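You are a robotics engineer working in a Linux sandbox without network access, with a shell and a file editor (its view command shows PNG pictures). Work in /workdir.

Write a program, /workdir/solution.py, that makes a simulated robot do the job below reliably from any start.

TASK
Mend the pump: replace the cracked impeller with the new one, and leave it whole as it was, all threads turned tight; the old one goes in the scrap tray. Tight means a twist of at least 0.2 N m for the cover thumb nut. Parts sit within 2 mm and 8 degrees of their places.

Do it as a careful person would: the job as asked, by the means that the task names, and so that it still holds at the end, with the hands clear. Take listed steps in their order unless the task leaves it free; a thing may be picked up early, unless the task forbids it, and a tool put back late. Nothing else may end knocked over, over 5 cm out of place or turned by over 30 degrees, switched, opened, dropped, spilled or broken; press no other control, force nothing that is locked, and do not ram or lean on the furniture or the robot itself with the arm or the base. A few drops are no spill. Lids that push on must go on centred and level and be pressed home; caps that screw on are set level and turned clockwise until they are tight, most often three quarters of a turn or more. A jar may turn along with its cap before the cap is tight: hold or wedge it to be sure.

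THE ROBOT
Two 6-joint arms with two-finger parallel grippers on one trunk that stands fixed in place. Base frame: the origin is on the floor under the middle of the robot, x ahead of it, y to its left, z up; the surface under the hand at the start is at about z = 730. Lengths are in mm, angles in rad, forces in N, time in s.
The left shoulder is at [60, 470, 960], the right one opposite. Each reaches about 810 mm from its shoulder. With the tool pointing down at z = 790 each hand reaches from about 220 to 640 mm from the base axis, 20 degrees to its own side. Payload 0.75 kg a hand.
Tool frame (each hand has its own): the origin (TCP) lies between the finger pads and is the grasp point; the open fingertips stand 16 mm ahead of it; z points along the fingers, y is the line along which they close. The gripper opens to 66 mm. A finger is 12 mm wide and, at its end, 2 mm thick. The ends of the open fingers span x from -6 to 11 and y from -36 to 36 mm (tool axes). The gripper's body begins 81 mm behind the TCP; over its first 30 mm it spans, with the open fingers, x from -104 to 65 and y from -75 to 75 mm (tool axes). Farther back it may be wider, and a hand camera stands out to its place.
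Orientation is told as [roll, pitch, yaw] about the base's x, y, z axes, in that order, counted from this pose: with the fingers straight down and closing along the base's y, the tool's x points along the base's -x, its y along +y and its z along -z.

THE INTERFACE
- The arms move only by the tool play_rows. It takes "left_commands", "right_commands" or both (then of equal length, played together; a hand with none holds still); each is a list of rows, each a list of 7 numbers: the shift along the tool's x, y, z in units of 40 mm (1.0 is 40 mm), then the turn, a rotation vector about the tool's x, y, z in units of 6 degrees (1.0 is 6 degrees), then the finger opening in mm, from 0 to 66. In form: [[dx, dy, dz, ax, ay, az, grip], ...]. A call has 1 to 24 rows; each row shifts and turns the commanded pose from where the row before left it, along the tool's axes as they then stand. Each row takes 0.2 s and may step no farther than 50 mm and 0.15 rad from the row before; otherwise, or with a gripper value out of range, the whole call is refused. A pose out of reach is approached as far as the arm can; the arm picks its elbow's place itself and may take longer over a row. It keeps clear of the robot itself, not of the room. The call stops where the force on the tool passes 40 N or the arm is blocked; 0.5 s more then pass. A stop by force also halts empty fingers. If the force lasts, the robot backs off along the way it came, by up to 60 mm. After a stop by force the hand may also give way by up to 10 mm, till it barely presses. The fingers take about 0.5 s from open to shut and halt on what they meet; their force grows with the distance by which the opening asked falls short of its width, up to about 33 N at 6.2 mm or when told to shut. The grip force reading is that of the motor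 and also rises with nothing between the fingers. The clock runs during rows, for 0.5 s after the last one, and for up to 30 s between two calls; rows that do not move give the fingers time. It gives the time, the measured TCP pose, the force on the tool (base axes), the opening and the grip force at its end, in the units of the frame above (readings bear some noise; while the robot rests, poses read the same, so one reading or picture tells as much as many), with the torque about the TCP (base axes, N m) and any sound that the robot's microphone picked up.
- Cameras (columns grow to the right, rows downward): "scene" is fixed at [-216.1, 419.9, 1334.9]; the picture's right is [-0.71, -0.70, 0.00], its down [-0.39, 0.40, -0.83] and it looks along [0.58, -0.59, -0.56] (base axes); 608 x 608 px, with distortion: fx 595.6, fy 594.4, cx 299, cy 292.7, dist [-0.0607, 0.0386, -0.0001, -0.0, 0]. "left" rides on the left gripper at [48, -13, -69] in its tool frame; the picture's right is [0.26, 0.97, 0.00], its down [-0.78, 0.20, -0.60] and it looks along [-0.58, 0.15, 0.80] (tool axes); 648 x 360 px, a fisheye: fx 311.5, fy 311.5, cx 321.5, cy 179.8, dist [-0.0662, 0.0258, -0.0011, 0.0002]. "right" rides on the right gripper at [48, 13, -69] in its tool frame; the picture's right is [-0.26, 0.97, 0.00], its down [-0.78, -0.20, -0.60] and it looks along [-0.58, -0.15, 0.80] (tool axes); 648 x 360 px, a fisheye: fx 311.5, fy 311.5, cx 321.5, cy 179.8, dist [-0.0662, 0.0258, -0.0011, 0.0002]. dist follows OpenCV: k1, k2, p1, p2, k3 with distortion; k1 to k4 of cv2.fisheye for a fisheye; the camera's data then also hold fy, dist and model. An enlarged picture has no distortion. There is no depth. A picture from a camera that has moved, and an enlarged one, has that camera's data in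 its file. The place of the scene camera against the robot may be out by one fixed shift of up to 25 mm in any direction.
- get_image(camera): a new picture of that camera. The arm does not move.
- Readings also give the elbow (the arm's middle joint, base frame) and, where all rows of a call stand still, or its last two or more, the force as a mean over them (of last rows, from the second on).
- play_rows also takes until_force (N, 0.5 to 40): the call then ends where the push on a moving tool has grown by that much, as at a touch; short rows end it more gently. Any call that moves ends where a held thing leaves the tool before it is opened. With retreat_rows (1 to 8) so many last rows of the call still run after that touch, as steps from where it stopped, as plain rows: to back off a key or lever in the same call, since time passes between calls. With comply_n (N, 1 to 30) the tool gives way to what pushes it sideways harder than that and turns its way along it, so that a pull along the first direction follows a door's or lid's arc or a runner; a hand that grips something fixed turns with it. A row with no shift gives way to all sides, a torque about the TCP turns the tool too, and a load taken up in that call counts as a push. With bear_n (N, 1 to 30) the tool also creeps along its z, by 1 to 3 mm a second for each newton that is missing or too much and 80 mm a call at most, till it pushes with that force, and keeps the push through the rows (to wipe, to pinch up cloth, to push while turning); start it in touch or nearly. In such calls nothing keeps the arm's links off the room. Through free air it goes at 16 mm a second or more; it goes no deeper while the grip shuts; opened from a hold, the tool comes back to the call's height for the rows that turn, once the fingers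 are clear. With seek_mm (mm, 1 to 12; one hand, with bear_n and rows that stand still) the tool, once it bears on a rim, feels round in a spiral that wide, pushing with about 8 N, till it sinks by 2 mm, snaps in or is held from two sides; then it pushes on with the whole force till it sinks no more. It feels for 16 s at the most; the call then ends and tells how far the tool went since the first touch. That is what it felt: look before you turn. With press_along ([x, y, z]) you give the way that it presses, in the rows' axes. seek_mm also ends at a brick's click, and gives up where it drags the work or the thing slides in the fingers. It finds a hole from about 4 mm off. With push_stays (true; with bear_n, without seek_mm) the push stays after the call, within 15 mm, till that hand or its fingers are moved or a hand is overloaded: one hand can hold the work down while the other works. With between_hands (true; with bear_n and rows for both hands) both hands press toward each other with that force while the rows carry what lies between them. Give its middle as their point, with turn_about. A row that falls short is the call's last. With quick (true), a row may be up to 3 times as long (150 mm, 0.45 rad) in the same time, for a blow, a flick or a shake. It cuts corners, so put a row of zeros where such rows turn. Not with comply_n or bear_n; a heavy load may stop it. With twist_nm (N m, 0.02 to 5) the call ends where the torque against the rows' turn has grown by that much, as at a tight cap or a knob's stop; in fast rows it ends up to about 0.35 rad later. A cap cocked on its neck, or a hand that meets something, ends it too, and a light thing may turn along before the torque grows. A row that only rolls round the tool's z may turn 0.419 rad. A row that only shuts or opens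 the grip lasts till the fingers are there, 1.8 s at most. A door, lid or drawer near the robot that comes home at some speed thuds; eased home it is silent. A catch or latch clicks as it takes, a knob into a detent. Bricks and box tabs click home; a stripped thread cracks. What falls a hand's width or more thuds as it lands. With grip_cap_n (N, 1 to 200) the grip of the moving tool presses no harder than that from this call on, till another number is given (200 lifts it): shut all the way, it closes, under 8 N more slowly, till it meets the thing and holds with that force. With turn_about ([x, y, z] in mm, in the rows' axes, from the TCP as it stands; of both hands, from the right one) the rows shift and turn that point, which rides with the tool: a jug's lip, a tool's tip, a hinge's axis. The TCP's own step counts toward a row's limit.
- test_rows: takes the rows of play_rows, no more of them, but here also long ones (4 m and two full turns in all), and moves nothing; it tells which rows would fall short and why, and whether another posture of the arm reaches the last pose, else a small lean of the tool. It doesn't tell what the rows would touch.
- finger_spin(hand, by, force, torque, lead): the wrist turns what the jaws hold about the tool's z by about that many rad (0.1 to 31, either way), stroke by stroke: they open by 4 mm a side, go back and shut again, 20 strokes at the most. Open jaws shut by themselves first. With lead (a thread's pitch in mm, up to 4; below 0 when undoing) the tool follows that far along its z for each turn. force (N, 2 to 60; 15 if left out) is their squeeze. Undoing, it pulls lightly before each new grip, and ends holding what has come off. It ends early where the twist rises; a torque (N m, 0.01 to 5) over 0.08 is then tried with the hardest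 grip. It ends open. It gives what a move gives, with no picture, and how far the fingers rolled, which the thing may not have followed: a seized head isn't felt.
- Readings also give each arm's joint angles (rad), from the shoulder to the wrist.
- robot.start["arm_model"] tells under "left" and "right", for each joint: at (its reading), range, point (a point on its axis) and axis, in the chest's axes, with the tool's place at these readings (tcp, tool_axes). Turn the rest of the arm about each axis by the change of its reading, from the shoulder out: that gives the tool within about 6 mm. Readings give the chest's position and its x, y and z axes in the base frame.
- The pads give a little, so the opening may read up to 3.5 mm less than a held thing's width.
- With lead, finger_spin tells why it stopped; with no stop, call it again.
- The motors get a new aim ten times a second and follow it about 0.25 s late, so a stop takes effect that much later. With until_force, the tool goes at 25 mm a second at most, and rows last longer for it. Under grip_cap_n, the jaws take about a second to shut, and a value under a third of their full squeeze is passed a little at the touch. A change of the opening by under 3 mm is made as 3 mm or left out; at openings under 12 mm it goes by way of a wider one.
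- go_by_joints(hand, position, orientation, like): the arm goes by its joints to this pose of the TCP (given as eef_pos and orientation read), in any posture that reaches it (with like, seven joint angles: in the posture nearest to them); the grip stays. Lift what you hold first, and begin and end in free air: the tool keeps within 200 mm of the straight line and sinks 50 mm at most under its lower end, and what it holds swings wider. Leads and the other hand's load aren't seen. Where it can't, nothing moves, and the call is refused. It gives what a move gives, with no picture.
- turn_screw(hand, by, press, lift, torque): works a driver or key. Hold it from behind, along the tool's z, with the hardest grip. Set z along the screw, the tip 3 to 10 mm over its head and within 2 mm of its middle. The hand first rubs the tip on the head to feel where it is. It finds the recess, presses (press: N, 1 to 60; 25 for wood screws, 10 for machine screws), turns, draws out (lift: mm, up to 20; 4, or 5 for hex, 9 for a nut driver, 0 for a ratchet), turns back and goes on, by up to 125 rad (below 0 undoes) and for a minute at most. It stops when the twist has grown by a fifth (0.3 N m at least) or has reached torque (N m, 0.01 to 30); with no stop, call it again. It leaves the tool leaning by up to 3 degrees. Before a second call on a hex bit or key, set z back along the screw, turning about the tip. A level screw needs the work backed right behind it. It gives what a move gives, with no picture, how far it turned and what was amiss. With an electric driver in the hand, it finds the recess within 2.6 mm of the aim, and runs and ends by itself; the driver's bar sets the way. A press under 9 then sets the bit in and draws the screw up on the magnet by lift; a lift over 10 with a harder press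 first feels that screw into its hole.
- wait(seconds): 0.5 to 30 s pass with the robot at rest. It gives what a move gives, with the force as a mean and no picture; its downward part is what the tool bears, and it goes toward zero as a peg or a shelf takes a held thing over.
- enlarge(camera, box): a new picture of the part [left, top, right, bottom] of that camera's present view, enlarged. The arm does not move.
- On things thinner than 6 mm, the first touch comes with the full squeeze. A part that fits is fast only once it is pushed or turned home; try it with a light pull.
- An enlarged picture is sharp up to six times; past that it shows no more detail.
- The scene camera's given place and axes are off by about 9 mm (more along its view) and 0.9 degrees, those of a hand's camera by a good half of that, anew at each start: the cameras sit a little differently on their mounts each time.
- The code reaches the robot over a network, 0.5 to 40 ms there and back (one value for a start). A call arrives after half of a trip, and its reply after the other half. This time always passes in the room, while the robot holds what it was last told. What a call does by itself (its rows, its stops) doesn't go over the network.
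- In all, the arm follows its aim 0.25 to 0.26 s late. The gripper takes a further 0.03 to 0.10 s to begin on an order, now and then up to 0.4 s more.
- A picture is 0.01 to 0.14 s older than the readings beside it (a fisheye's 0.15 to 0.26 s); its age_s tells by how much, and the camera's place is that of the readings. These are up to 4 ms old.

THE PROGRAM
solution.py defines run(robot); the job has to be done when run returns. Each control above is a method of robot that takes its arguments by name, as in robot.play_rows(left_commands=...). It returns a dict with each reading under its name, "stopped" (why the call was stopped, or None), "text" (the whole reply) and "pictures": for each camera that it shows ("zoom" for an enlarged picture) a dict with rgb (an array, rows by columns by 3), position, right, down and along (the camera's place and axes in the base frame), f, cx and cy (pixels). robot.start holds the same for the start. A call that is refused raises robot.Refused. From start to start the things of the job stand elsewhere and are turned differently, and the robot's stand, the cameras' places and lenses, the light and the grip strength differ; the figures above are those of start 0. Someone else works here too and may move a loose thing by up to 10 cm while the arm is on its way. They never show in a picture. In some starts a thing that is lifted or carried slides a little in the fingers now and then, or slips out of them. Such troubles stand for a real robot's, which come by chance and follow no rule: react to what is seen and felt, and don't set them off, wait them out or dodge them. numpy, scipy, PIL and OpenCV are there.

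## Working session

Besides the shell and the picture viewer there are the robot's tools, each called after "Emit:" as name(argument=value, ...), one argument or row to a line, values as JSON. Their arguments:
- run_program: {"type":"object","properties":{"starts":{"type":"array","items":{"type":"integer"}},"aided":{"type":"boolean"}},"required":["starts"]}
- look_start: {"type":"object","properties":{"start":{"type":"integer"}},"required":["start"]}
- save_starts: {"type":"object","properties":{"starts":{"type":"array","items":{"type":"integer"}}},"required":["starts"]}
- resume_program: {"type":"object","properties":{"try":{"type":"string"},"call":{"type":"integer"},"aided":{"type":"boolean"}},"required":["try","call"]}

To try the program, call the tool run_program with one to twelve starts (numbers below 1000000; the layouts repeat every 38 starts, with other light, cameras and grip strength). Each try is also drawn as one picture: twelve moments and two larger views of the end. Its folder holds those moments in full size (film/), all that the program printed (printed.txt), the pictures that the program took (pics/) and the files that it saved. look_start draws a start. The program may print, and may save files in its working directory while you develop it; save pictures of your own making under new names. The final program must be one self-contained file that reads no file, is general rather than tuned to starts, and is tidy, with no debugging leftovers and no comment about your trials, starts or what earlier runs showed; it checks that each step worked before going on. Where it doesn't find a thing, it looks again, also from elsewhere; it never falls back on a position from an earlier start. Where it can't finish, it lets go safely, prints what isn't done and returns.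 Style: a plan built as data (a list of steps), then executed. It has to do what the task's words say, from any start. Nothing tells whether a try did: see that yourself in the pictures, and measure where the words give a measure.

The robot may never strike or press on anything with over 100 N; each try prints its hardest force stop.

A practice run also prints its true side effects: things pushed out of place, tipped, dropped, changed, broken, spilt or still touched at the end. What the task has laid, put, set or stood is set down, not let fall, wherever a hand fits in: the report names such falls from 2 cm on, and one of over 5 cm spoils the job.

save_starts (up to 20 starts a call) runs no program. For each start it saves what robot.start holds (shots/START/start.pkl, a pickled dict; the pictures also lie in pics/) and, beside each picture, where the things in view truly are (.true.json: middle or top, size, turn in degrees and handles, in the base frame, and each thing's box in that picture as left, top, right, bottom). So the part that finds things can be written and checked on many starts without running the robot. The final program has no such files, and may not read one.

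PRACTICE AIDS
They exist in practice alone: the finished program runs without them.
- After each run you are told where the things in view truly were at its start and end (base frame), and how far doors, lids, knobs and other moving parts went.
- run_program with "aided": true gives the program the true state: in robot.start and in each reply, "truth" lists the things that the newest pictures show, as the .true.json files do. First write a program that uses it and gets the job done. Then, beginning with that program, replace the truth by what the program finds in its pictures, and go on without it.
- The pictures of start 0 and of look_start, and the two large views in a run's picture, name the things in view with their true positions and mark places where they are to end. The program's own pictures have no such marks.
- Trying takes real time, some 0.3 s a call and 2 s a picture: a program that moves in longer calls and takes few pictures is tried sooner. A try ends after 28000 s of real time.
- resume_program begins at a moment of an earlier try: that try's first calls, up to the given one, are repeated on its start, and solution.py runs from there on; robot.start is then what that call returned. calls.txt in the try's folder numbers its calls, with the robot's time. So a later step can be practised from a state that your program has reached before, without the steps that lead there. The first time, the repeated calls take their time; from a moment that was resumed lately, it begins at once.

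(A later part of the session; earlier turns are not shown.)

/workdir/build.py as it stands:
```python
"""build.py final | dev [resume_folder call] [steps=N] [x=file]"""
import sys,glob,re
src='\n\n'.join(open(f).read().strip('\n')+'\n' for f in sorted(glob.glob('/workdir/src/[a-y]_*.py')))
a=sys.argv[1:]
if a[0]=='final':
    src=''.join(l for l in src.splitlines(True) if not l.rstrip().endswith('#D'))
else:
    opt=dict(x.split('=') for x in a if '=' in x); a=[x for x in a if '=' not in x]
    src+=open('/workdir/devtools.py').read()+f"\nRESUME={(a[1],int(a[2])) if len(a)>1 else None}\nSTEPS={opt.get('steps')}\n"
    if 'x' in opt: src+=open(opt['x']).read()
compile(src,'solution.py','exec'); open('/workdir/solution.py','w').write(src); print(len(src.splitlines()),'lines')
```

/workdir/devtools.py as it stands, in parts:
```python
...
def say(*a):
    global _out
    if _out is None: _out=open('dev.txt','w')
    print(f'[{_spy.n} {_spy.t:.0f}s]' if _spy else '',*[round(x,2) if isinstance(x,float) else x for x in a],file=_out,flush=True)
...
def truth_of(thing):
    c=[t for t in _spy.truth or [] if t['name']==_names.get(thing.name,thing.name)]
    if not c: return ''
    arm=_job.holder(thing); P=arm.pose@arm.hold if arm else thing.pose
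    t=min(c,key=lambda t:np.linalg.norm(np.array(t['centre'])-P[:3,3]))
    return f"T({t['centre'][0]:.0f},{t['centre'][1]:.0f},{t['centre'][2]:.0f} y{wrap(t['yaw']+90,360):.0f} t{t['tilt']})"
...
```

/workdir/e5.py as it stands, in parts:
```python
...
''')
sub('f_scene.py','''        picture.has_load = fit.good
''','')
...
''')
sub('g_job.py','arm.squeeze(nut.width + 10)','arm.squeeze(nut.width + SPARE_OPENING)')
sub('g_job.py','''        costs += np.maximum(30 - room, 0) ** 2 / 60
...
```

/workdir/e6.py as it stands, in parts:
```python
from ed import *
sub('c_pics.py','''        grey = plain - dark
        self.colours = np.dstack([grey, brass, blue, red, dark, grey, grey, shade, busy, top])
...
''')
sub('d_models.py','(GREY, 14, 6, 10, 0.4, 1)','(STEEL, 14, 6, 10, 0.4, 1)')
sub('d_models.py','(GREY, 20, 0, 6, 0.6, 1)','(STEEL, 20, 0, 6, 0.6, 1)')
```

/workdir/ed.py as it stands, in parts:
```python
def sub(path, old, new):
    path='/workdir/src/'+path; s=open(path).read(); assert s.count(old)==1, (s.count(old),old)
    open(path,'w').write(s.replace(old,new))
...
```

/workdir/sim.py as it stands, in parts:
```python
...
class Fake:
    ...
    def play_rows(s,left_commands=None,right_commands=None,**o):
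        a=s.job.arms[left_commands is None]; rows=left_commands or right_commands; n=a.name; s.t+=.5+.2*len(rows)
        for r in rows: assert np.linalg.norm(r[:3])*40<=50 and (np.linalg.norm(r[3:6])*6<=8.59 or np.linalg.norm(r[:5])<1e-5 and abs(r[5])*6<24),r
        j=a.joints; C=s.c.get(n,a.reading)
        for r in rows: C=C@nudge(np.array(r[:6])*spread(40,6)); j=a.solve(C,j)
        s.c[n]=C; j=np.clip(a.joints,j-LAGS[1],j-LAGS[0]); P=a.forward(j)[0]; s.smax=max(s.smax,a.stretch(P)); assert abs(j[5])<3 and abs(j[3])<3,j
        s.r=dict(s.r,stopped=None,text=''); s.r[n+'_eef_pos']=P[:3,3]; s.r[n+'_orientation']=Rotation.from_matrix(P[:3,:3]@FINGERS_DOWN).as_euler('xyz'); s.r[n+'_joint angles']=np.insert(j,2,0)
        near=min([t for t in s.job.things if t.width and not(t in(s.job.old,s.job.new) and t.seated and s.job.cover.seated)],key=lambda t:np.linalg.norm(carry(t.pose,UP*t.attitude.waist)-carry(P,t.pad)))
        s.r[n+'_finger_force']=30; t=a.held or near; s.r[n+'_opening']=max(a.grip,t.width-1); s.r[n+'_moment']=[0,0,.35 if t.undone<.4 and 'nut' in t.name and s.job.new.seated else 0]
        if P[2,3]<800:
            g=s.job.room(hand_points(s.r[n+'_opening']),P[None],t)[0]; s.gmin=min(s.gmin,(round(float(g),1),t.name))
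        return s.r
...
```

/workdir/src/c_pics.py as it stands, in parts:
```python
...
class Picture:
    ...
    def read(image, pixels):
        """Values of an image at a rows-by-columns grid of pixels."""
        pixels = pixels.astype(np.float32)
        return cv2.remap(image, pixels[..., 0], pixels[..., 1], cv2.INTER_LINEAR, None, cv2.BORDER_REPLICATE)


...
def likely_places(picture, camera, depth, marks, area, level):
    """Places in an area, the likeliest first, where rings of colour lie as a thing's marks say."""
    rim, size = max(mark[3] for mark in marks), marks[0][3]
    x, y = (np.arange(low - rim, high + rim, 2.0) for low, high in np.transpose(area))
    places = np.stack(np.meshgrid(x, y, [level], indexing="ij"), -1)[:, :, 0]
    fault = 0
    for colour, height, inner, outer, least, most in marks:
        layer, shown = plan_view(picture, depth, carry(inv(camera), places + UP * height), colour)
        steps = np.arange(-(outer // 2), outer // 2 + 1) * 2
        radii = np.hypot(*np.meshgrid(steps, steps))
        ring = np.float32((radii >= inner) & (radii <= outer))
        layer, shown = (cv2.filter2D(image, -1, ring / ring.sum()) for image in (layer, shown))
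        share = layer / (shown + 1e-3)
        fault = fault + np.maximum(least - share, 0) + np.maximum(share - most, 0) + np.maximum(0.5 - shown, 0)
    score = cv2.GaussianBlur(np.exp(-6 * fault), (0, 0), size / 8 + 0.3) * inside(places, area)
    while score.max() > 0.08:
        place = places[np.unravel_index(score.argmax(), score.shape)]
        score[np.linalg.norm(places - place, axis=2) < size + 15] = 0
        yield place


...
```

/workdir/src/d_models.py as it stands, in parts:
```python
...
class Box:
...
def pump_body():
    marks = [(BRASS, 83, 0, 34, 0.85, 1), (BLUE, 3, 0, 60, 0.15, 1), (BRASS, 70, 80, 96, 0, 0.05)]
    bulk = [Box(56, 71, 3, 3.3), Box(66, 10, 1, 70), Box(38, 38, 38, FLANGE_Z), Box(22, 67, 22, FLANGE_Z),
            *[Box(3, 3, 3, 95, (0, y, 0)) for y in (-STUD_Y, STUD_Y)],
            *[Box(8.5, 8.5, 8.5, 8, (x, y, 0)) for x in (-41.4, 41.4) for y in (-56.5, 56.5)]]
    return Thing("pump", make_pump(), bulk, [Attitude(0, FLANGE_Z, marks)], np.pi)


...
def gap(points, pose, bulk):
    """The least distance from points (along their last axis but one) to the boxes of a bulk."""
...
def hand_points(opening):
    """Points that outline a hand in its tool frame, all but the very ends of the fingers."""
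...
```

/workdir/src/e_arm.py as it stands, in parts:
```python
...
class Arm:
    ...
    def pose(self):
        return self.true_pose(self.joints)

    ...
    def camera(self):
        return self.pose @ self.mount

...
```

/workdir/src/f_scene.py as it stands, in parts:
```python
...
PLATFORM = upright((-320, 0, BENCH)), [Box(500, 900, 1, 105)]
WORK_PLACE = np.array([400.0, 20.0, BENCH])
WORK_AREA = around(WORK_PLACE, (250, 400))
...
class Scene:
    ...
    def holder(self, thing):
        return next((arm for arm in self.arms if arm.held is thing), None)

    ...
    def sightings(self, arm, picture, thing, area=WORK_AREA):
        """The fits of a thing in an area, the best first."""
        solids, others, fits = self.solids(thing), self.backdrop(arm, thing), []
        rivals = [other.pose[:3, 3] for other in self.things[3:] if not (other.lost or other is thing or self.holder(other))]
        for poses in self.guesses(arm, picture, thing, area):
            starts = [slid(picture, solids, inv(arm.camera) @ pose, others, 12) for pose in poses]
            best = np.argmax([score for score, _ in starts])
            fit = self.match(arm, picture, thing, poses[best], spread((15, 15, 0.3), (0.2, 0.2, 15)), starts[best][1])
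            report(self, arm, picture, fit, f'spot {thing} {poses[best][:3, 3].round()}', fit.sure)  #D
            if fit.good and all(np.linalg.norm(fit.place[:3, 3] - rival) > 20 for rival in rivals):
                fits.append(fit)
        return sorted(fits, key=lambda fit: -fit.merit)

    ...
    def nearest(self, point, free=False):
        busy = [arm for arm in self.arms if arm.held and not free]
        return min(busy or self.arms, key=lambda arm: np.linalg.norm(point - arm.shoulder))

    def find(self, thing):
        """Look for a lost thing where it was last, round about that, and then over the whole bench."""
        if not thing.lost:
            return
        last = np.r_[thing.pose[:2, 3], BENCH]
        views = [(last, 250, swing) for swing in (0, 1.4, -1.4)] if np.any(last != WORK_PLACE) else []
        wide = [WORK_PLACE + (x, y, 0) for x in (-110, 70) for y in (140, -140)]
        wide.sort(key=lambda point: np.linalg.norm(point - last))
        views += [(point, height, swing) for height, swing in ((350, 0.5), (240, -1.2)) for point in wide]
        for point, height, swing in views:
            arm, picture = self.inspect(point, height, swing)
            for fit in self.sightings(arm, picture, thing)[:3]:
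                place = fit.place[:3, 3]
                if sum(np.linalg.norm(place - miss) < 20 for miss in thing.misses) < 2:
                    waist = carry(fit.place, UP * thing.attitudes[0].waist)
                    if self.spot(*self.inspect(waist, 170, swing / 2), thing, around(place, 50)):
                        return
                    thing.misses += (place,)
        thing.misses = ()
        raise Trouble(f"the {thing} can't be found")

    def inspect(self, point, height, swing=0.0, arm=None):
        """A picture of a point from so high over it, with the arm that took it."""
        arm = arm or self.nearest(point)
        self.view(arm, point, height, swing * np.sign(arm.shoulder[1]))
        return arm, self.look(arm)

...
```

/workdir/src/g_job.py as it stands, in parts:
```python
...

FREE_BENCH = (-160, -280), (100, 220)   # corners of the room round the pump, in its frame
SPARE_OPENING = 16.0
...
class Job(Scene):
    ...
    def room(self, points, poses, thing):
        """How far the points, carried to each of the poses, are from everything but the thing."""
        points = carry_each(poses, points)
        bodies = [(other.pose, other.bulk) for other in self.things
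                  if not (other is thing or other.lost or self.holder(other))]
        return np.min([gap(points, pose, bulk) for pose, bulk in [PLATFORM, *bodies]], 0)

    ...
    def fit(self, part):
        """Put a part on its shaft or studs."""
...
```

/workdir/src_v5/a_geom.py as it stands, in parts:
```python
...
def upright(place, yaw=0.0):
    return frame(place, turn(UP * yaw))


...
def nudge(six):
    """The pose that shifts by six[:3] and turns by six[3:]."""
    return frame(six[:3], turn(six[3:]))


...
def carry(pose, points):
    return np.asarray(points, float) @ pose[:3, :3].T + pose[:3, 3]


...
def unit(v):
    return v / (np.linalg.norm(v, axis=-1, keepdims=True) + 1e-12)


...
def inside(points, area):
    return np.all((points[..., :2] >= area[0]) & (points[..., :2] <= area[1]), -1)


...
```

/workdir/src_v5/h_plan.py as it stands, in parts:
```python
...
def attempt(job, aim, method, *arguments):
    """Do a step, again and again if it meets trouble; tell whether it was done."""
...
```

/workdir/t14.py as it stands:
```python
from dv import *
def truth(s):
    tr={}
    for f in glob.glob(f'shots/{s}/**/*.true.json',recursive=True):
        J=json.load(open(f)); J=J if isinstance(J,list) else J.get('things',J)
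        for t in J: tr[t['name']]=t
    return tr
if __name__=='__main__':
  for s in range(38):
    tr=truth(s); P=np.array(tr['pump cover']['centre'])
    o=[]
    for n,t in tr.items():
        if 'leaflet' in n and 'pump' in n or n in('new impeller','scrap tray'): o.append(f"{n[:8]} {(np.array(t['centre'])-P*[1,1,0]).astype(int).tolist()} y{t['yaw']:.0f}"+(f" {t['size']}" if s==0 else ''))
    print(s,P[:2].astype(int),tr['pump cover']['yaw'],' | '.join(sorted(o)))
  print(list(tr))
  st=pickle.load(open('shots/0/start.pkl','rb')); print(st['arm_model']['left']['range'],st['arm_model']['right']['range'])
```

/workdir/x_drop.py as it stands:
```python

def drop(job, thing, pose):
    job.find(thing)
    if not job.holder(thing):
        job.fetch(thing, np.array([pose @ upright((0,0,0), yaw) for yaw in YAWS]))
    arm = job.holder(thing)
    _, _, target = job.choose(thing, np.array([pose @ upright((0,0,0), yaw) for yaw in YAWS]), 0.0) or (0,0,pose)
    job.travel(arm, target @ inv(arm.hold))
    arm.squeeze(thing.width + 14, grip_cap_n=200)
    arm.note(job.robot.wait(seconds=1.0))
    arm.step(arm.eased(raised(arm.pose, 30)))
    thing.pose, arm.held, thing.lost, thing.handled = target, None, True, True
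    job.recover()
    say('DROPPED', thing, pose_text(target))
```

```bash
cd /workdir; cat > e7.py <<'E'
from ed import *
sub('c_pics.py','''    score = cv2.GaussianBlur(np.exp(-6 * fault), (0, 0), size / 8 + 0.3) * inside(places, area)
''','''    overhead = unit(camera[:3, 3] - places)[..., 2] > 0.6
    score = cv2.GaussianBlur(np.exp(-6 * fault), (0, 0), size / 8 + 0.3) * inside(places, area) * overhead
''')
sub('f_scene.py','''        rivals = [other.pose[:3, 3] for other in self.things[3:] if not (other.lost or other is thing or self.holder(other))]
''','''        twins = [nut.pose for nut in self.nuts if thing in self.nuts and not (nut is thing or nut.lost or self.holder(nut))]
''')
sub('f_scene.py','''            if fit.good and all(np.linalg.norm(fit.place[:3, 3] - rival) > 20 for rival in rivals):
''','''            if fit.good and all(np.hypot(*(fit.place - twin)[:2, 3]) > 20 for twin in twins):
''')
sub('d_models.py','''            *[Box(8.5, 8.5, 8.5, 8, (x, y, 0)) for x in (-41.4, 41.4) for y in (-56.5, 56.5)]]
''','''            *[Box(8.5, 8.5, 8.5, 8, (x, y, 0)) for x in (-41.4, 41.4) for y in (-56.5, 56.5)]]
''')
sub('f_scene.py','''WORK_PLACE = np.array''','''LEAFLET = [Box(100, 400, 1, 250, (300, 0, 0))]     # kept free behind the pump, in its frame
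WORK_PLACE = np.array''')
sub('g_job.py','''        return np.min([gap(points, pose, bulk) for pose, bulk in [PLATFORM, *bodies]], 0)''',
'''        return np.min([gap(points, pose, bulk) for pose, bulk in [PLATFORM, (self.pump.pose, LEAFLET), *bodies]], 0)''')
sub('g_job.py','FREE_BENCH = (-160, -280), (100, 220)','FREE_BENCH = (-160, -280), (80, 220)')
sub('f_scene.py','''        """A picture of a point from so high over it, with the arm that took it."""
        arm = arm or self.nearest(point)
''','''        """A picture of a point from so high over it, but short of the leaflet, with the arm that took it."""
        arm, point = arm or self.nearest(point), np.minimum(point, (self.pump.pose[0, 3] + 70, np.inf, np.inf))
''')
E
python e7.py; python t32.py 027_start58 nut1 258 296 2>&1 | cut -c1-160; (timeout 3000 python sim.py q > sim_all.txt 2>&1 &); python t32.py 025_start1 nut0 130 215 2>&1 | cut -c1-160
```

```text
261 5.5s [([363.0, 126.0, 737.0], 130.0, 0), ([517.0, 178.0, 743.0], 170.0, 90)]
      0.55/52 [517. 188. 743.] [134.  90.] 
264 7.2s [([363.0, 126.0, 737.0], 130.0, 0), ([517.0, 178.0, 743.0], 170.0, 90)]
      0.65/59 [568. 232. 764.] [108.  83.] 
267 5.9s [([363.0, 126.0, 737.0], 130.0, 0), ([517.0, 178.0, 743.0], 170.0, 90)]
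270 8.7s [([363.0, 126.0, 737.0], 130.0, 0), ([517.0, 178.0, 743.0], 170.0, 90)]
      0.63/44 [503. 190. 743.] [-92.  90.] 
      0.46/43 [517.  53. 823.] [-60.   1.] 
273 5.2s [([363.0, 126.0, 737.0], 130.0, 0), ([517.0, 178.0, 743.0], 170.0, 90)]
      0.92/54 [515. 185. 743.] [86. 90.] 
      0.48/64 [452.  44. 737.] [-60. 180.] 
277 7.3s [([363.0, 126.0, 737.0], 130.0, 0), ([517.0, 178.0, 743.0], 170.0, 90)]
      0.49/65 [265.  -2. 737.] [-60. 180.] 
      0.52/51 [265.  -2. 737.] [-60.   0.] 
280 6.2s [([363.0, 126.0, 737.0], 130.0, 0), ([517.0, 178.0, 743.0], 170.0, 90)]
      0.74/42 [371. 125. 743.] [166.  90.] 
284 5.7s [([363.0, 126.0, 737.0], 130.0, 0), ([517.0, 178.0, 743.0], 170.0, 90)]
      0.78/44 [515. 184. 743.] [77. 90.] 
      0.53/61 [505.  49. 828.] [-60.   0.] 
      0.49/66 [495.  60. 835.] [-60.   3.] 
287 6.0s [([363.0, 126.0, 737.0], 130.0, 0), ([517.0, 178.0, 743.0], 170.0, 90)]
291 7.4s [([363.0, 126.0, 737.0], 130.0, 0), ([517.0, 178.0, 743.0], 170.0, 90)]
      0.50/56 [515.  46. 839.] [-60.   3.] 
      0.51/35 [595. -50. 761.] [115.  87.] 
      0.45/43 [541.  38. 737.] [-60. 180.] 
294 6.4s [([363.0, 126.0, 737.0], 130.0, 0), ([517.0, 178.0, 743.0], 170.0, 90)]
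137 8.8s [([310.0, 39.0, 737.0], 129.0, 0), ([388.0, -179.0, 737.0], 43.0, 180)]
      0.84/50 [307.  22. 737.] [180.   0.] 
      0.81/42 [442.  29. 828.] [157.  90.] 
      0.58/74 [319.  19. 744.] [-161.   87.] 
140 6.1s [([310.0, 39.0, 737.0], 129.0, 0), ([388.0, -179.0, 737.0], 43.0, 180)]
      0.50/38 [ 390. -191.  743.] [-178.   90.] 
143 6.9s [([310.0, 39.0, 737.0], 129.0, 0), ([388.0, -179.0, 737.0], 43.0, 180)]
      0.78/55 [308.  20. 737.] [180.   0.] 
      0.64/75 [318.  11. 753.] [180. 173.] 
      0.46/40 [318.  18. 743.] [44. 90.] 
146 5.8s [([310.0, 39.0, 737.0], 129.0, 0), ([388.0, -179.0, 737.0], 43.0, 180)]
      0.82/38 [422. 116. 743.] [179.  90.] 
      0.77/41 [ 394. -198.  743.] [-177.   90.] 
      0.62/42 [423.  73. 743.] [-10.  90.] 
149 6.2s [([310.0, 39.0, 737.0], 129.0, 0), ([388.0, -179.0, 737.0], 43.0, 180)]
      0.87/63 [ 385. -197.  737.] [180. 180.] 
      0.64/50 [ 385. -197.  737.] [180.   0.] 
      0.62/52 [ 378. -199.  743.] [-106.   90.] 
153 6.3s [([310.0, 39.0, 737.0], 129.0, 0), ([388.0, -179.0, 737.0], 43.0, 180)]
      0.62/69 [385. -96. 760.] [-0. 74.] 
156 6.3s [([310.0, 39.0, 737.0], 129.0, 0), ([388.0, -179.0, 737.0], 43.0, 180)]
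162 6.5s [([310.0, 39.0, 737.0], 129.0, 0), ([388.0, -179.0, 737.0], 43.0, 180)]
      0.92/105 [ 384. -198.  737.] [179. 180.] 
      0.72/80 [ 384. -204.  743.] [107.  90.] 
      0.60/81 [ 385. -198.  737.] [179.   0.] 
166 6.5s [([310.0, 39.0, 737.0], 129.0, 0), ([388.0, -179.0, 737.0], 43.0, 180)]
169 6.5s [([310.0, 39.0, 737.0], 129.0, 0), ([388.0, -179.0, 737.0], 43.0, 180)]
175 7.8s [([310.0, 39.0, 737.0], 129.0, 0), ([388.0, -179.0, 737.0], 43.0, 180)]
      0.93/104 [ 385. -198.  737.] [179. 180.] 
      0.71/80 [ 384. -204.  743.] [106.  90.] 
      0.66/80 [ 384. -198.  737.] [179.   0.] 
179 6.6s [([310.0, 39.0, 737.0], 129.0, 0), ([388.0, -179.0, 737.0], 43.0, 180)]
      0.71/45 [392. -94. 758.] [-177.  101.] 
      0.46/98 [376. -39. 758.] [-1. 72.] 
182 6.3s [([310.0, 39.0, 737.0], 129.0, 0), ([388.0, -179.0, 737.0], 43.0, 180)]
189 7.8s [([310.0, 39.0, 737.0], 129.0, 0), ([388.0, -179.0, 737.0], 43.0, 180)]
      0.92/104 [ 384. -198.  737.] [179. 180.] 
      0.56/87 [ 445. -105.  837.] [146.  98.] 
      0.58/80 [ 384. -198.  737.] [179.   0.] 
193 6.4s [([310.0, 39.0, 737.0], 129.0, 0), ([388.0, -179.0, 737.0], 43.0, 180)]
196 6.3s [([310.0, 39.0, 737.0], 129.0, 0), ([388.0, -179.0, 737.0], 43.0, 180)]
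202 7.2s [([310.0, 39.0, 737.0], 129.0, 0), ([388.0, -179.0, 737.0], 43.0, 180)]
      0.94/104 [ 384. -198.  737.] [179. 180.] 
      0.59/80 [ 384. -198.  737.] [179.   0.] 
      0.61/75 [ 378. -197.  743.] [-32.  90.] 
206 6.2s [([310.0, 39.0, 737.0], 129.0, 0), ([388.0, -179.0, 737.0], 43.0, 180)]
209 6.1s [([310.0, 39.0, 737.0], 129.0, 0), ([388.0, -179.0, 737.0], 43.0, 180)]
```

```bash
cd /workdir; cat sim_all.txt | cut -c1-130; grep DONE runs/031_start40/dev.txt; sed -i 's/if self.spot(\*self.inspect(waist, 170, swing \/ 2), thing, around(place, 50)):/if self.spot(*self.inspect(waist, 170, swing \/ 2), thing, around(place, 50), 0.68 * thing.handled):/' src/f_scene.py; grep -n "0.68 \* thing" src/f_scene.py
cat x_drop.py > x2.py; cat >> x2.py <<'E'
def experiment(job):
    rng = np.random.default_rng(2)
    nut = job.nuts[0]; nut.handled = True
    for k in range(6):
        place = job.pump.pose[:3, 3] + (rng.uniform(-130, -70), rng.uniform(-60, 120), 115)
        drop(job, nut, upright(place) @ nudge(np.r_[0, 0, 0, rng.normal(0, .15, 2), 0]))
        say('LIES', truth_of(nut), [(t['centre'], t['tilt']) for t in _spy.truth if 'nut' in t['name']])
        ok = attempt(job, 'lay aside', job.lay_aside, nut)
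        say('RESULT', ok, truth_of(nut))
        if not ok: break
E
```

```text
0 [350.  45.] left 0 t=548 smax=590 gap=(10.1, 'left thumb nut') cpu=4 [0.0, 0.0] choices 15 inf []
1 [450.  -5.] left 0 t=539 smax=590 gap=(21.4, 'left thumb nut') cpu=3 [0.0, 0.0] choices 15 inf []
2 [400.  -5.] left 0 t=539 smax=590 gap=(21.6, 'new impeller') cpu=4 [0.0, 0.0] choices 15 inf []
3 [450.  -5.] left 0 t=539 smax=590 gap=(22.0, 'cracked impeller') cpu=3 [0.0, 0.0] choices 15 inf []
4 [450.  -5.] left 0 t=532 smax=590 gap=(21.5, 'left thumb nut') cpu=3 [0.0, 0.0] choices 15 inf []
5 [450.  -5.] left 0 t=537 smax=590 gap=(21.6, 'right thumb nut') cpu=3 [0.0, 0.0] choices 15 inf []
6 [450.  95.] left 0 t=557 smax=590 gap=(21.9, 'left thumb nut') cpu=4 [0.0, 0.0] choices 18 inf ['new impeller']
7 [ 450. -105.] left 0 t=543 smax=590 gap=(22.1, 'left thumb nut') cpu=4 [0.0, 0.0] choices 18 inf ['cracked impeller']
8 [500.  95.] left 0 t=876 smax=590 gap=(22.0, 'cracked impeller') cpu=10 [0.0, np.float64(37.33197415181576)] choices 18 inf ['ne
9 [450.  -5.] left 0 t=536 smax=590 gap=(21.6, 'cracked impeller') cpu=4 [0.0, 0.0] choices 15 inf []
10 [350.  45.] left 0 t=549 smax=590 gap=(18.4, 'cover') cpu=4 [0.0, 0.0] choices 15 inf []
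11 [400.  45.] left 0 t=538 smax=590 gap=(21.5, 'cracked impeller') cpu=3 [0.0, 0.0] choices 15 inf []
12 [350. 145.] left 0 t=534 smax=590 gap=(10.2, 'cover') cpu=4 [0.0, 0.0] choices 15 inf []
13 [350.  45.] left 0 t=538 smax=590 gap=(7.9, 'left thumb nut') cpu=4 [0.0, 0.0] choices 15 inf []
14 [400.  95.] left 0 t=521 smax=590 gap=(22.1, 'left thumb nut') cpu=4 [0.0, 0.0] choices 15 inf []
15 [400.  45.] left 0 t=534 smax=590 gap=(21.6, 'right thumb nut') cpu=4 [0.0, 0.0] choices 15 inf []
16 [450.  95.] left 0 t=552 smax=590 gap=(14.4, 'new impeller') cpu=4 [0.0, 0.0] choices 18 inf ['new impeller']
17 [450. -55.] left 0 t=864 smax=590 gap=(18.9, 'left thumb nut') cpu=11 [np.float64(32.914679095592305), 0.0] choices 18 inf ['cr
18 [450.  -5.] left 0 t=537 smax=590 gap=(21.6, 'cracked impeller') cpu=4 [0.0, 0.0] choices 15 inf []
19 [350.  45.] left 0 t=545 smax=590 gap=(15.9, 'left thumb nut') cpu=4 [0.0, 0.0] choices 15 inf []
20 [500.  95.] left 0 t=844 smax=590 gap=(19.1, 'cover') cpu=10 [0.0, np.float64(37.36311247939591)] choices 15 inf []
21 [400.  95.] left 0 t=527 smax=590 gap=(18.3, 'cover') cpu=4 [0.0, 0.0] choices 15 inf []
22 [450.  95.] left 0 t=554 smax=590 gap=(21.1, 'cover') cpu=4 [0.0, 0.0] choices 18 inf ['cracked impeller']
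23 [350.  95.] left 0 t=539 smax=590 gap=(4.0, 'new impeller') cpu=4 [0.0, 0.0] choices 15 inf []
24 [400. -55.] left 0 t=521 smax=590 gap=(21.4, 'new impeller') cpu=4 [0.0, 0.0] choices 15 inf []
25 [350.  45.] left 0 t=539 smax=590 gap=(10.1, 'left thumb nut') cpu=4 [0.0, 0.0] choices 15 inf []
26 [400.  45.] left 0 t=532 smax=590 gap=(21.5, 'right thumb nut') cpu=4 [0.0, 0.0] choices 15 inf []
27 [450.  95.] left 0 t=518 smax=590 gap=(22.0, 'left thumb nut') cpu=3 [0.0, 0.0] choices 15 inf []
28 [400.  95.] left 0 t=557 smax=590 gap=(22.0, 'cover') cpu=4 [0.0, 0.0] choices 18 inf ['new impeller']
29 [450. 145.] left 0 t=554 smax=590 gap=(22.0, 'left thumb nut') cpu=4 [0.0, 0.0] choices 18 inf ['new impeller']
30 [350.  45.] left 0 t=548 smax=590 gap=(7.6, 'left thumb nut') cpu=3 [0.0, 0.0] choices 15 inf []
31 [400. 145.] left 0 t=520 smax=590 gap=(19.2, 'cover') cpu=3 [0.0, 0.0] choices 15 inf []
32 [400.  -5.] left 0 t=536 smax=590 gap=(21.6, 'right thumb nut') cpu=3 [0.0, 0.0] choices 15 inf []
[17 43s] DONE find the pump, the new impeller and the scrap tray cpu 21.39
[75 153s] DONE unscrew the left thumb nut and lay it aside cpu 24.27
[138 269s] DONE unscrew the right thumb nut and lay it aside cpu 27.09
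[168 306s] DONE lay the cover aside cpu 29.02
[196 349s] DONE put the cracked impeller in the scrap tray cpu 35.89
[229 404s] DONE fit the new impeller cpu 43.9
[262 445s] DONE fit the cover cpu 46.83
[350 578s] DONE screw the left thumb nut on tight cpu 50.67
[434 706s] DONE screw the right thumb nut on tight cpu 54.16
[435 709s] DONE move the hands clear cpu 54.17
259:                    if self.spot(*self.inspect(waist, 170, swing / 2), thing, around(place, 50), 0.68 * thing.handled):
```

```bash
cd /workdir; python - <<'E'
s=open('sim.py').read()
s=s.replace("g=s.job.room(hand_points(s.r[n+'_opening']),P[None],t)[0]; s.gmin=min(s.gmin,(round(float(g),1),t.name))",
"pts=carry(P,hand_points(s.r[n+'_opening'])); s.gmin=min(s.gmin,*[(round(float(gap(pts,o.pose,o.bulk)),1),t.name,o.name) for o in s.job.things if o is not t and not s.job.holder(o)],(round(float(gap(pts,*PLATFORM)),1),t.name,'platform'))")
open('sim.py','w').write(s)
E
python sim.py v 23 | cut -c1-150;  python sim.py q 30 13 0 12 | cut -c1-150; python build.py dev 031_start40 75 x=x2.py
```

```text
23 [350.  95.] left 0 t=539 smax=590 gap=(13.1, 'right thumb nut', 'platform') cpu=3 [0.0, 0.0] choices 15 inf []
choose left thumb nut 4.2 ('left', '[285. -40. 730.] t0.00', 'leans', array([0.01, 0.01]))
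DONE unscrew the left thumb nut and lay it aside 116
choose right thumb nut 7.6 ('left', '[270. 275. 730.] t0.00', 'leans', array([0.01, 0.01]))
DONE unscrew the right thumb nut and lay it aside 210
choose cover 10.8 ('left', '[240. 185. 730.] t0.00', 'leans', array([0.12, 0.12]))
choose cover 5.2 ('left', '[240. 185. 730.] t0.00', 'leans', array([0.12, 0.12]))
DONE lay the cover aside 237
choose cracked impeller 9.1 ('left', '[353. 228. 734.] t0.00', 'leans', array([0., 0.]))
choose cracked impeller 0.0 ('left', '[353. 228. 734.] t0.00', 'leans', array([0., 0.]))
choose cracked impeller 0.0 ('left', '[353. 228. 734.] t0.00', 'leans', array([0., 0.]))
DONE put the cracked impeller in the scrap tray 265
choose new impeller 21.4 ('left', '[350.  95. 782.] t0.00', 'leans', array([0., 0.]))
choose new impeller 9.1 ('left', '[350.  95. 782.] t0.00', 'leans', array([0., 0.]))
DONE fit the new impeller 299
choose cover 7.8 ('left', '[350.  95. 810.] t0.00', 'leans', array([0.12, 0.12]))
choose cover 5.6 ('left', '[350.  95. 810.] t0.00', 'leans', array([0.12, 0.12]))
DONE fit the cover 332
choose left thumb nut 10.5 ('left', '[350. 149. 815.] t0.00', 'leans', array([0.12, 0.12]))
choose left thumb nut 9.0 ('left', '[350. 149. 815.] t0.00', 'leans', array([0.12, 0.12]))
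DONE screw the left thumb nut on tight 432
choose right thumb nut 10.4 ('left', '[350.  41. 815.] t0.00', 'leans', array([0., 0.]))
choose right thumb nut 9.3 ('left', '[350.  41. 815.] t0.00', 'leans', array([0., 0.]))
DONE screw the right thumb nut on tight 534
DONE move the hands clear 539
30 [350.  45.] left 0 t=548 smax=590 gap=(7.6, 'left thumb nut', 'cover') cpu=3 [0.0, 0.0] choices 15 inf []
13 [350.  45.] left 0 t=538 smax=590 gap=(7.9, 'left thumb nut', 'cover') cpu=3 [0.0, 0.0] choices 15 inf []
0 [350.  45.] left 0 t=548 smax=590 gap=(10.1, 'left thumb nut', 'right thumb nut') cpu=4 [0.0, 0.0] choices 15 inf []
12 [350. 145.] left 0 t=534 smax=590 gap=(10.2, 'cover', 'platform') cpu=4 [0.0, 0.0] choices 15 inf []
1779 lines
```

Emit:
resume_program(
  try="031_start40",
  call=75,
  aided=true,
)

```text
start 40: the program ran to its end; ended at 597 s after 217 calls; force stops 0; side effects: none; picture: runs/032_start40/film.png
truly, at the start (base frame, mm): new impeller middle [253.0, -212.0, 752.0], turned -68.0 degrees; pump cover middle [400.0, -5.0, 821.0], turned -90.0 degrees; cover thumb nut middle [400.0, 49.0, 822.0], turned -90.0 degrees; cover thumb nut middle [400.0, -59.0, 822.0], turned -90.0 degrees; pump scrap top [422.0, 145.0, 734.0], turned -56.0 degrees; scrap tray middle [422.0, 145.0, 741.0], turned -56.0 degrees; black lead boot middle [475.0, -431.0, 754.0], turned 0.0 degrees
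truly, at the end (base frame, mm): new impeller middle [253.0, -212.0, 752.0], turned -68.0 degrees; pump cover middle [400.0, -5.0, 821.0], turned -90.0 degrees; cover thumb nut middle [314.0, 177.0, 743.0], turned -12.0 degrees; cover thumb nut middle [400.0, -59.0, 822.0], turned -90.0 degrees; pump scrap top [422.0, 145.0, 734.0], turned -56.0 degrees; scrap tray middle [422.0, 145.0, 741.0], turned -56.0 degrees; black lead boot middle [475.0, -431.0, 754.0], turned 0.0 degrees; leaflet middle [677.0, -108.0, 856.0], turned -99.0 degrees; red lead boot middle [475.0, -555.0, 754.0], turned 0.0 degrees; black coil lead middle [590.0, -431.0, 752.0]
Trying to lay aside: the left thumb nut can't be laid aside.
Trying to lay aside: the left thumb nut can't be laid aside.
Trying to lay aside: the left thumb nut can't be laid aside.
Trying to lay aside: the left thumb nut can't be laid aside.
Trying to lay aside: the left thumb nut can't be laid aside.
Trying to lay aside: the left thumb nut can't be laid aside.
Trying to lay aside: the left thumb nut can't be laid aside.
The pump is mended.
```

```bash
cd /workdir; grep -v " no \| pump " runs/032_start40/dev.txt | cut -c1-200 | head -90
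```

```text
[75 0s] choose left thumb nut 3.97 ('left', '(284.0,-16.3,845.0 y43.1 t21.3)', 'leans', array([0.12, 0.25]))
[80 159s] l resight left thumb nut OK 0.94/125 g0.0 arm [ 0. -0. -0.  0.  0.  0.] (288.7,79.8,730.0 y179.9 t0.0) T(293,84,737 y-135 t0)
[83 162s] l resight left thumb nut OK 0.75/133 g0.0 arm [-0.  0.  0. -0. -0. -0.] (288.5,80.0,730.0 y-179.8 t0.0) T(293,84,737 y-135 t0)
[84 164s]    settled 0 [-0.19  0.44 -0.3 ] [-0.21  0.06  0.22]
[85 165s] grip left thumb nut F=[1.0, -0.3, -0.1] M=[0.12, 0.08, 0.04] open=24.8 ff=33.4 lag=[  0.  -7.  -2.  11.   3. -11.]
[89 170s] l hold left thumb nut 0.91/132 g0.0 waist [ 2.1  0.1 11. ] change [-0.1  0.5 -0.2] (290.3,80.5,847.0 y-179.3 t0.6) T(294,85,853 y-135 t0) open 24.8
[89 170s] choose left thumb nut 3.12 ('left', '(284.0,-16.3,845.0 y43.1 t21.3)', 'leans', array([0.13, 0.24]))
[89 170s] choose left thumb nut 3.12 ('left', '(284.0,-16.3,845.0 y43.1 t21.3)', 'leans', array([0.13, 0.24]))
[96 184s] DROPPED left thumb nut (284.0,-16.3,845.0 y43.1 t21.3)
[96 184s] LIES T(331,-11,741 y-8 t161) [([331.0, -11.0, 741.0], 161), ([400.0, -59.0, 822.0], 0)]
[101 194s] r spot left thumb nut [328. -16. 730.] OK 0.76/75 g0.0 arm [-0. -0. -0. -0.  0.  0.] (328.7,-15.7,730.0 y43.3 t0.0) T(331,-11,741 y-8 t161)
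[101 194s] r spot left thumb nut [328. -16. 744.] OK 0.90/108 g0.0 arm [-0. -0.  0. -0.  0. -0.] (327.0,-16.2,747.1 y42.1 t164.8) T(331,-11,741 y-8 t161)
[104 206s] r spot left thumb nut [327. -16. 730.] OK 0.66/107 g0.0 arm [-0. -0. -0. -0.  0.  0.] (328.3,-15.5,730.0 y42.6 t0.0) T(331,-11,741 y-8 t161)
[104 206s] r spot left thumb nut [311. -22. 730.] OK 0.66/107 g0.0 arm [-0. -0. -0. -0.  0. -0.] (328.3,-15.6,730.0 y42.6 t0.0) T(331,-11,741 y-8 t161)
[104 206s] r spot left thumb nut [327. -16. 744.] OK 0.90/151 g0.0 arm [-0. -0. -0. -0.  0. -0.] (327.1,-16.0,746.3 y43.2 t166.5) T(331,-11,741 y-8 t161)
[104 206s] r spot left thumb nut [311. -22. 744.] OK 0.90/152 g0.0 arm [-0. -0. -0. -0.  0. -0.] (327.1,-16.0,746.5 y43.0 t166.5) T(331,-11,741 y-8 t161)
[104 206s] choose left thumb nut 343.78 ('right', '(348.3,-160.0,744.0 y60.0 t180.0)', 'leans', array([0.23, 0.  ]))
[108 221s] r resight left thumb nut OK 0.76/159 g0.0 arm [-0. -0.  0. -0. -0. -0.] (327.1,-15.9,746.5 y42.1 t166.5) T(331,-11,741 y-8 t161)
[111 224s] r resight left thumb nut OK 0.78/164 g0.0 arm [-0.   0.  -0.1 -0.   0.  -0. ] (326.8,-16.2,746.1 y40.4 t155.7) T(331,-11,741 y-8 t161)
[115 230s]    settled 3 [0.74 0.03 0.42] [ 0.08  0.28 -0.29]
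[116 232s] grip left thumb nut F=[1.7, 5.4, -0.6] M=[-0.17, 0.01, -0.08] open=24.5 ff=32.5 lag=[  0. -13.  10.   5.  -7.   0.]
[120 236s] r hold left thumb nut 0.76/162 g0.0 waist [3.6 0.  8.8] change [ 0.8  3.8 -0.4] (322.7,-21.6,862.0 y41.7 t159.8) T(327,-17,855 y-7 t162) open 24.5
[120 236s] choose left thumb nut 334.22 ('right', '(438.3,-160.0,744.0 y90.0 t180.0)', 'leans', array([0.5 , 0.07]))
[124 243s] r hold left thumb nut 0.66/164 g0.0 waist [ 3.5 -0.1  8.9] change [ 0.  -0.6 -0.6] (437.9,-160.3,766.6 y90.7 t179.2) T(442,-155,759 y40 t177) open 24.5
[126 247s] down left thumb nut -0.96 F=[-8.2, -5.0, 4.7] M=[-0.07, 0.17, -0.01] open=24.5 ff=32.6 lag=[-4. 14. -4. -8. -8. -3.]
[130 251s] r resight left thumb nut OK 0.79/161 g0.0 arm [ 0.   0.  -0.1  0.   0.   0. ] (439.6,-158.5,742.5 y89.8 t177.2) T(441,-153,738 y39 t177)
[130 251s] choose left thumb nut 238.91 ('right', '(401.2,-209.6,746.1 y-54.0 t104.9)', 'leans', array([0.65, 0.65]))
[135 262s] r resight left thumb nut OK 0.84/157 g0.0 arm [ 0.  0. -0.  0.  0. -0.] (438.1,-157.2,743.1 y90.2 t176.4) T(441,-153,738 y39 t177)
[138 265s] r resight left thumb nut OK 0.71/150 g0.0 arm [ 0.1  0.   0.2 -0.  -0.  -0. ] (438.2,-157.1,743.1 y90.6 t176.4) T(441,-153,738 y39 t177)
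[145 275s]    settled 6 [-0.44  0.58  0.08] [ 0.14 -0.66 -0.2 ]
[146 276s] grip left thumb nut F=[-6.2, -3.3, 1.7] M=[0.08, -0.02, -0.01] open=24.5 ff=32.5 lag=[-1. -8.  9. -6. -5. -4.]
[150 281s] r hold left thumb nut 0.65/115 g0.0 waist [ 3.2 -0.2 11.3] change [ 0.   0.7 -0.8] (431.3,-160.9,854.0 y91.0 t176.3) T(434,-156,848 y39 t178) open 24.5
[150 281s] choose left thumb nut 219.38 ('right', '(401.2,-209.6,746.1 y-54.0 t104.9)', 'leans', array([0.75, 0.63]))
[156 293s] r hold left thumb nut 0.60/118 g0.0 waist [ 3.5 -0.2 11.2] change [-0.1  0.7  0.6] (400.2,-209.5,771.2 y-53.9 t104.6) T(397,-200,770 y-180 t103) open 24.5
[158 297s] down left thumb nut -0.98 F=[-10.1, -4.6, 7.6] M=[-0.04, 0.04, 0.05] open=24.5 ff=33.2 lag=[-4. 11. -3. -7. -9. -6.]
[162 301s] r spot left thumb nut [ 413. -222.  730.] OK 0.97/133 g0.0 arm [ 0.3  0.  -0.4 -0.  -0.   0. ] (412.8,-222.4,730.0 y152.7 t0.0) T(416,-215,737 y62 t0)
[162 301s] r spot left thumb nut [ 413. -222.  744.] OK 0.80/136 g0.0 arm [-0.  0.  0. -0.  0. -0.] (412.6,-222.0,746.3 y148.5 t174.9) T(416,-215,737 y62 t0)
[162 301s] RESULT True T(416,-215,737 y62 t0)
[162 301s] choose left thumb nut 5.55 ('right', '(304.3,61.1,845.0 y-179.8 t7.2)', 'leans', array([0.24, 0.16]))
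[167 315s] r resight left thumb nut OK 0.62/128 g0.0 arm [ 0.1  0.   0.1 -0.  -0.   0. ] (413.4,-221.7,730.0 y152.6 t0.0) T(416,-215,737 y62 t0)
[167 315s] r spot left thumb nut [ 413. -222.  730.] OK 0.62/128 g0.0 arm [ 0.  0.  0. -0. -0.  0.] (413.5,-221.7,730.0 y152.0 t0.0) T(416,-215,737 y62 t0)
[170 325s] r resight left thumb nut OK 0.64/134 g0.0 arm [ 0. -0. -0.  0. -0.  0.] (413.7,-221.4,729.0 y152.6 t0.7) T(416,-215,737 y62 t0)
[170 325s] r spot left thumb nut [ 413. -222.  730.] OK 0.63/136 g0.0 arm [ 0. -0. -0.  0. -0.  0.] (413.8,-221.3,728.9 y152.7 t0.6) T(416,-215,737 y62 t0)
[174 338s]    settled 3 [1.94 0.16 0.17] [ 0.14 -0.   -0.39]
[175 339s] grip left thumb nut F=[-0.2, 1.1, -0.1] M=[-0.08, 0.14, -0.01] open=24.8 ff=32.5 lag=[-3. -7.  5. -2. -9. -8.]
[179 344s] r hold left thumb nut 0.76/132 g0.0 waist [ 0.4 -0.1 11.6] change [-0.   0.   0.2] (415.7,-220.7,847.8 y152.0 t0.5) T(417,-215,854 y61 t1) open 24.8
[179 344s] choose left thumb nut 2.81 ('right', '(304.3,61.1,845.0 y-179.8 t7.2)', 'leans', array([0.24, 0.16]))
[179 344s] choose left thumb nut 2.81 ('right', '(304.3,61.1,845.0 y-179.8 t7.2)', 'leans', array([0.24, 0.16]))
[185 356s] DROPPED left thumb nut (304.3,61.1,845.0 y-179.8 t7.2)
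[185 356s] LIES T(208,26,737 y-46 t180) [([208.0, 26.0, 737.0], 180), ([400.0, -59.0, 822.0], 0)]
[189 364s] l spot left thumb nut [206.  20. 730.] OK 0.67/90 g0.0 arm [-0. -0. -0.  0.  0. -0.] (206.1,22.3,744.4 y-178.9 t14.9) T(208,26,737 y-46 t180)
[189 364s] l spot left thumb nut [206.  20. 744.] OK 0.75/93 g0.0 arm [-0. -0. -0. -0.  0. -0.] (205.1,20.5,744.0 y-179.7 t180.0) T(208,26,737 y-46 t180)
[192 376s] l spot left thumb nut [205.  20. 744.] OK 0.87/141 g0.0 arm [-0.   0.  -0.1  0.   0.  -0. ] (204.1,21.2,746.0 y179.8 t171.8) T(208,26,737 y-46 t180)
[192 376s] l spot left thumb nut [211.  36. 744.] OK 0.83/142 g0.0 arm [ 0.   0.  -0.1  0.   0.   0. ] (204.0,21.4,746.8 y179.8 t171.4) T(208,26,737 y-46 t180)
[192 376s] l spot left thumb nut [221.  14. 744.] OK 0.88/141 g0.0 arm [-0.   0.  -0.1  0.   0.  -0. ] (204.2,21.0,745.2 y179.9 t172.2) T(208,26,737 y-46 t180)
[192 376s] choose left thumb nut 241.68 ('right', '(401.2,-209.6,746.1 y-21.6 t104.9)', 'leans', array([0.55, 0.65]))
[197 395s] r resight left thumb nut OK 0.83/159 g0.0 arm [-0.1  0.  -0.1 -0.  -0.  -0. ] (205.8,20.6,745.3 y-179.9 t176.7) T(208,26,737 y-46 t180)
[202 402s] r resight left thumb nut OK 0.77/150 g0.0 arm [-0.1 -0.  -0.1 -0.  -0.  -0. ] (205.8,20.4,745.2 y179.8 t176.7) T(208,26,737 y-46 t180)
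[203 404s]    settled 0 [-0.49  0.44 -0.14] [-0.12 -0.13 -0.01]
[204 405s] grip left thumb nut F=[-1.4, -0.8, 0.6] M=[-0.01, -0.04, -0.04] open=24.2 ff=32.8 lag=[  0. -14.   8.  10.   2.  -9.]
[208 410s] r hold left thumb nut 0.65/113 g0.0 waist [ 2.8 -0.1 11.7] change [ 0.1  1.5 -0.5] (205.9,16.4,856.8 y-179.6 t178.5) T(208,21,849 y-46 t179) open 24.2
[208 410s] choose left thumb nut 219.3 ('right', '(401.2,-209.6,746.1 y-21.6 t104.9)', 'leans', array([0.74, 0.63]))
[214 421s] r hold left thumb nut 0.55/112 g0.0 waist [ 2.7 -0.1 12. ] change [ 0.   0.2 -0.2] (398.3,-208.0,769.0 y-22.2 t104.0) T(396,-198,767 y145 t103) open 24.2
[216 425s] down left thumb nut -0.75 F=[-7.9, -3.6, 9.5] M=[0.03, 0.31, 0.12] open=24.2 ff=32.8 lag=[ -4.  15.  -4. -10. -15.  -3.]
[220 429s] r resight left thumb nut OK 0.64/111 g0.0 arm [ 0.3 -0.2  0.2  0.   0.   0. ] (406.0,-209.5,742.9 y147.7 t90.0) T(403,-199,743 y148 t90)
[220 429s] r spot left thumb nut [ 409. -209.  743.] OK 0.65/111 g0.0 arm [ 0.  0. -0.  0. -0. -0.] (406.5,-209.5,742.9 y147.7 t90.0) T(403,-199,743 y148 t90)
[220 429s] choose left thumb nut 63.71 ('right', '(438.3,-161.8,732.2 y90.0 t14.9)', 'leans', array([0.66, 0.65]))
[226 446s] r resight left thumb nut OK 0.66/108 g0.0 arm [ 0.   0.1  0.  -0.   0.  -0. ] (406.1,-208.8,742.9 y147.7 t90.0) T(403,-199,743 y148 t90)
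[226 446s] r spot left thumb nut [ 406. -211.  743.] OK 0.65/108 g0.0 arm [ 0.  0.  0. -0.  0.  0.] (406.1,-208.7,742.9 y147.7 t90.0) T(403,-199,743 y148 t90)
[229 453s] r resight left thumb nut OK 0.68/106 g0.0 arm [-0.  0. -0. -0. -0. -0.] (406.5,-208.6,742.9 y148.1 t90.0) T(403,-199,743 y148 t90)
[229 453s] r spot left thumb nut [ 408. -209.  743.] OK 0.69/106 g0.0 arm [-0. -0.  0.  0.  0.  0.] (406.5,-208.5,742.9 y148.2 t90.0) T(403,-199,743 y148 t90)
[229 453s] r spot left thumb nut [437. -65. 743.] OK 0.76/71 g0.0 arm [ 0. -0.  0.  0.  0. -0.] (435.6,-65.3,761.0 y-28.7 t96.4) T(403,-199,743 y148 t90)
[231 462s]    settled 1 [ 0.15 -0.17  1.03] [-0.01 -0.11 -0.04]
[232 463s] grip left thumb nut F=[-1.1, -2.5, 0.0] M=[0.1, -0.01, 0.07] open=24.8 ff=32.3 lag=[ -1.  -8.   7. -11.  -8.   7.]
[236 468s] r hold left thumb nut 0.68/108 g0.0 waist [ 5.  -0.1 10.1] change [-0.1  1.2  0.2] (406.8,-208.4,859.1 y147.7 t91.2) T(402,-199,858 y148 t90) open 24.8
[236 468s] choose left thumb nut 47.12 ('right', '(438.3,-161.8,732.2 y90.0 t14.9)', 'leans', array([0.64, 0.67]))
[240 475s] r hold left thumb nut 0.57/120 g0.0 waist [ 4.3 -0.1  9.2] change [-0.1 -2.7  0.5] (440.4,-162.1,763.7 y89.3 t12.1) T(443,-154,771 y114 t13) open 24.8
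[242 480s] down left thumb nut -0.52 F=[-7.4, -3.8, 8.2] M=[0.01, 0.11, 0.07] open=24.8 ff=33.4 lag=[ -7.  16.  -2.   9.  -9. -21.]
[246 484s] r resight left thumb nut OK 0.73/129 g0.0 arm [-0.  0. -0.  0.  0. -0.] (439.0,-159.8,730.0 y90.0 t0.0) T(441,-152,737 y115 t0)
[246 484s] RESULT True T(441,-152,737 y115 t0)
[246 484s] choose left thumb nut 1.07 ('right', '(284.8,48.3,845.0 y75.0 t8.8)', 'leans', array([0.  , 0.15]))
[251 492s] r resight left thumb nut OK 0.92/125 g0.0 arm [ 0.   0.  -0.1  0.   0.   0. ] (439.2,-159.8,729.9 y90.0 t0.0) T(441,-152,737 y115 t0)
[254 494s] r spot left thumb nut [ 439. -160.  730.] OK 0.58/128 g0.0 arm [ 0.  0. -0.  0. -0. -0.] (438.7,-159.9,730.0 y89.9 t0.0) T(441,-152,737 y115 t0)
[255 504s]    settled 0 [-0.05  0.03 -0.37] [-0.04  0.33 -0.65]
[256 505s] grip left thumb nut F=[-0.9, -0.7, 0.2] M=[0.07, -0.13, 0.02] open=24.5 ff=33.2 lag=[-2. -9.  9. -3. -9.  0.]
[260 510s] r hold left thumb nut 0.81/131 g0.0 waist [-0.2 -0.1 12.1] change [ 0.   0.2 -0.1] (435.1,-162.2,841.7 y90.0 t1.4) T(437,-156,849 y115 t1) open 24.5
[260 510s] choose left thumb nut 1.06 ('right', '(284.8,48.3,845.0 y75.0 t8.8)', 'leans', array([0.  , 0.16]))
[260 510s] choose left thumb nut 1.06 ('right', '(284.8,48.3,845.0 y75.0 t8.8)', 'leans', array([0.  , 0.16]))
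[267 522s] DROPPED left thumb nut (284.8,48.3,845.0 y75.0 t8.8)
[267 522s] LIES T(400,-59,822 y0 t0) [([314.0, 177.0, 743.0], 90), ([400.0, -59.0, 822.0], 0)]
```

```bash
cd /workdir; grep -v " no \| pump " runs/032_start40/dev.txt | cut -c1-200 | sed -n 91,110p; ls runs/032_start40 | grep fit | tail -3
```

```text
[271 529s] l spot left thumb nut [382. -54. 815.] OK 0.92/61 g0.0 arm [ 0.  0.  0. -0. -0.  0.] (397.8,-64.0,815.0 y74.7 t0.0) T(400,-59,822 y0 t0)
[271 529s] l spot left thumb nut [428. 226. 743.] OK 0.67/63 g0.0 arm [-0. -0. -0. -0.  0.  0.] (423.5,222.0,741.5 y-58.5 t88.5) T(400,-59,822 y0 t0)
[271 529s] l spot left thumb nut [416. 142. 743.] OK 0.77/61 g0.0 arm [-0.  0. -0.  0.  0.  0.] (408.0,149.3,757.7 y-148.0 t119.3) T(400,-59,822 y0 t0)
[274 542s] l spot left thumb nut [385. 171. 743.] OK 0.65/93 g0.0 arm [-0. -0. -0. -0.  0. -0.] (389.2,165.3,742.9 y124.0 t90.0) T(400,-59,822 y0 t0)
[280 562s] l spot left thumb nut [371. 161. 743.] OK 0.70/66 g0.0 arm [-0.  0. -0. -0.  0. -0.] (369.5,152.0,743.1 y123.6 t94.9) T(400,-59,822 y0 t0)
[280 562s] l spot left thumb nut [429. 200. 743.] OK 0.74/81 g0.0 arm [ 0. -0. -0. -0.  0. -0.] (438.5,198.7,743.5 y122.7 t94.3) T(400,-59,822 y0 t0)
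[280 562s] choose left thumb nut inf None
[280 562s] choose left thumb nut inf None
[280 562s] choose left thumb nut inf None
[280 562s] choose left thumb nut inf None
[280 562s] choose left thumb nut inf None
[280 562s] choose left thumb nut inf None
[280 562s] TROUBLE lay aside the left thumb nut can't be laid aside
[282 574s] choose left thumb nut inf None
[282 574s] choose left thumb nut inf None
[282 574s] choose left thumb nut inf None
[282 574s] choose left thumb nut inf None
[282 574s] choose left thumb nut inf None
[282 574s] choose left thumb nut inf None
[282 574s] TROUBLE lay aside the left thumb nut can't be laid aside
fit0274.jpg
fit0277.jpg
fit0280.jpg
```

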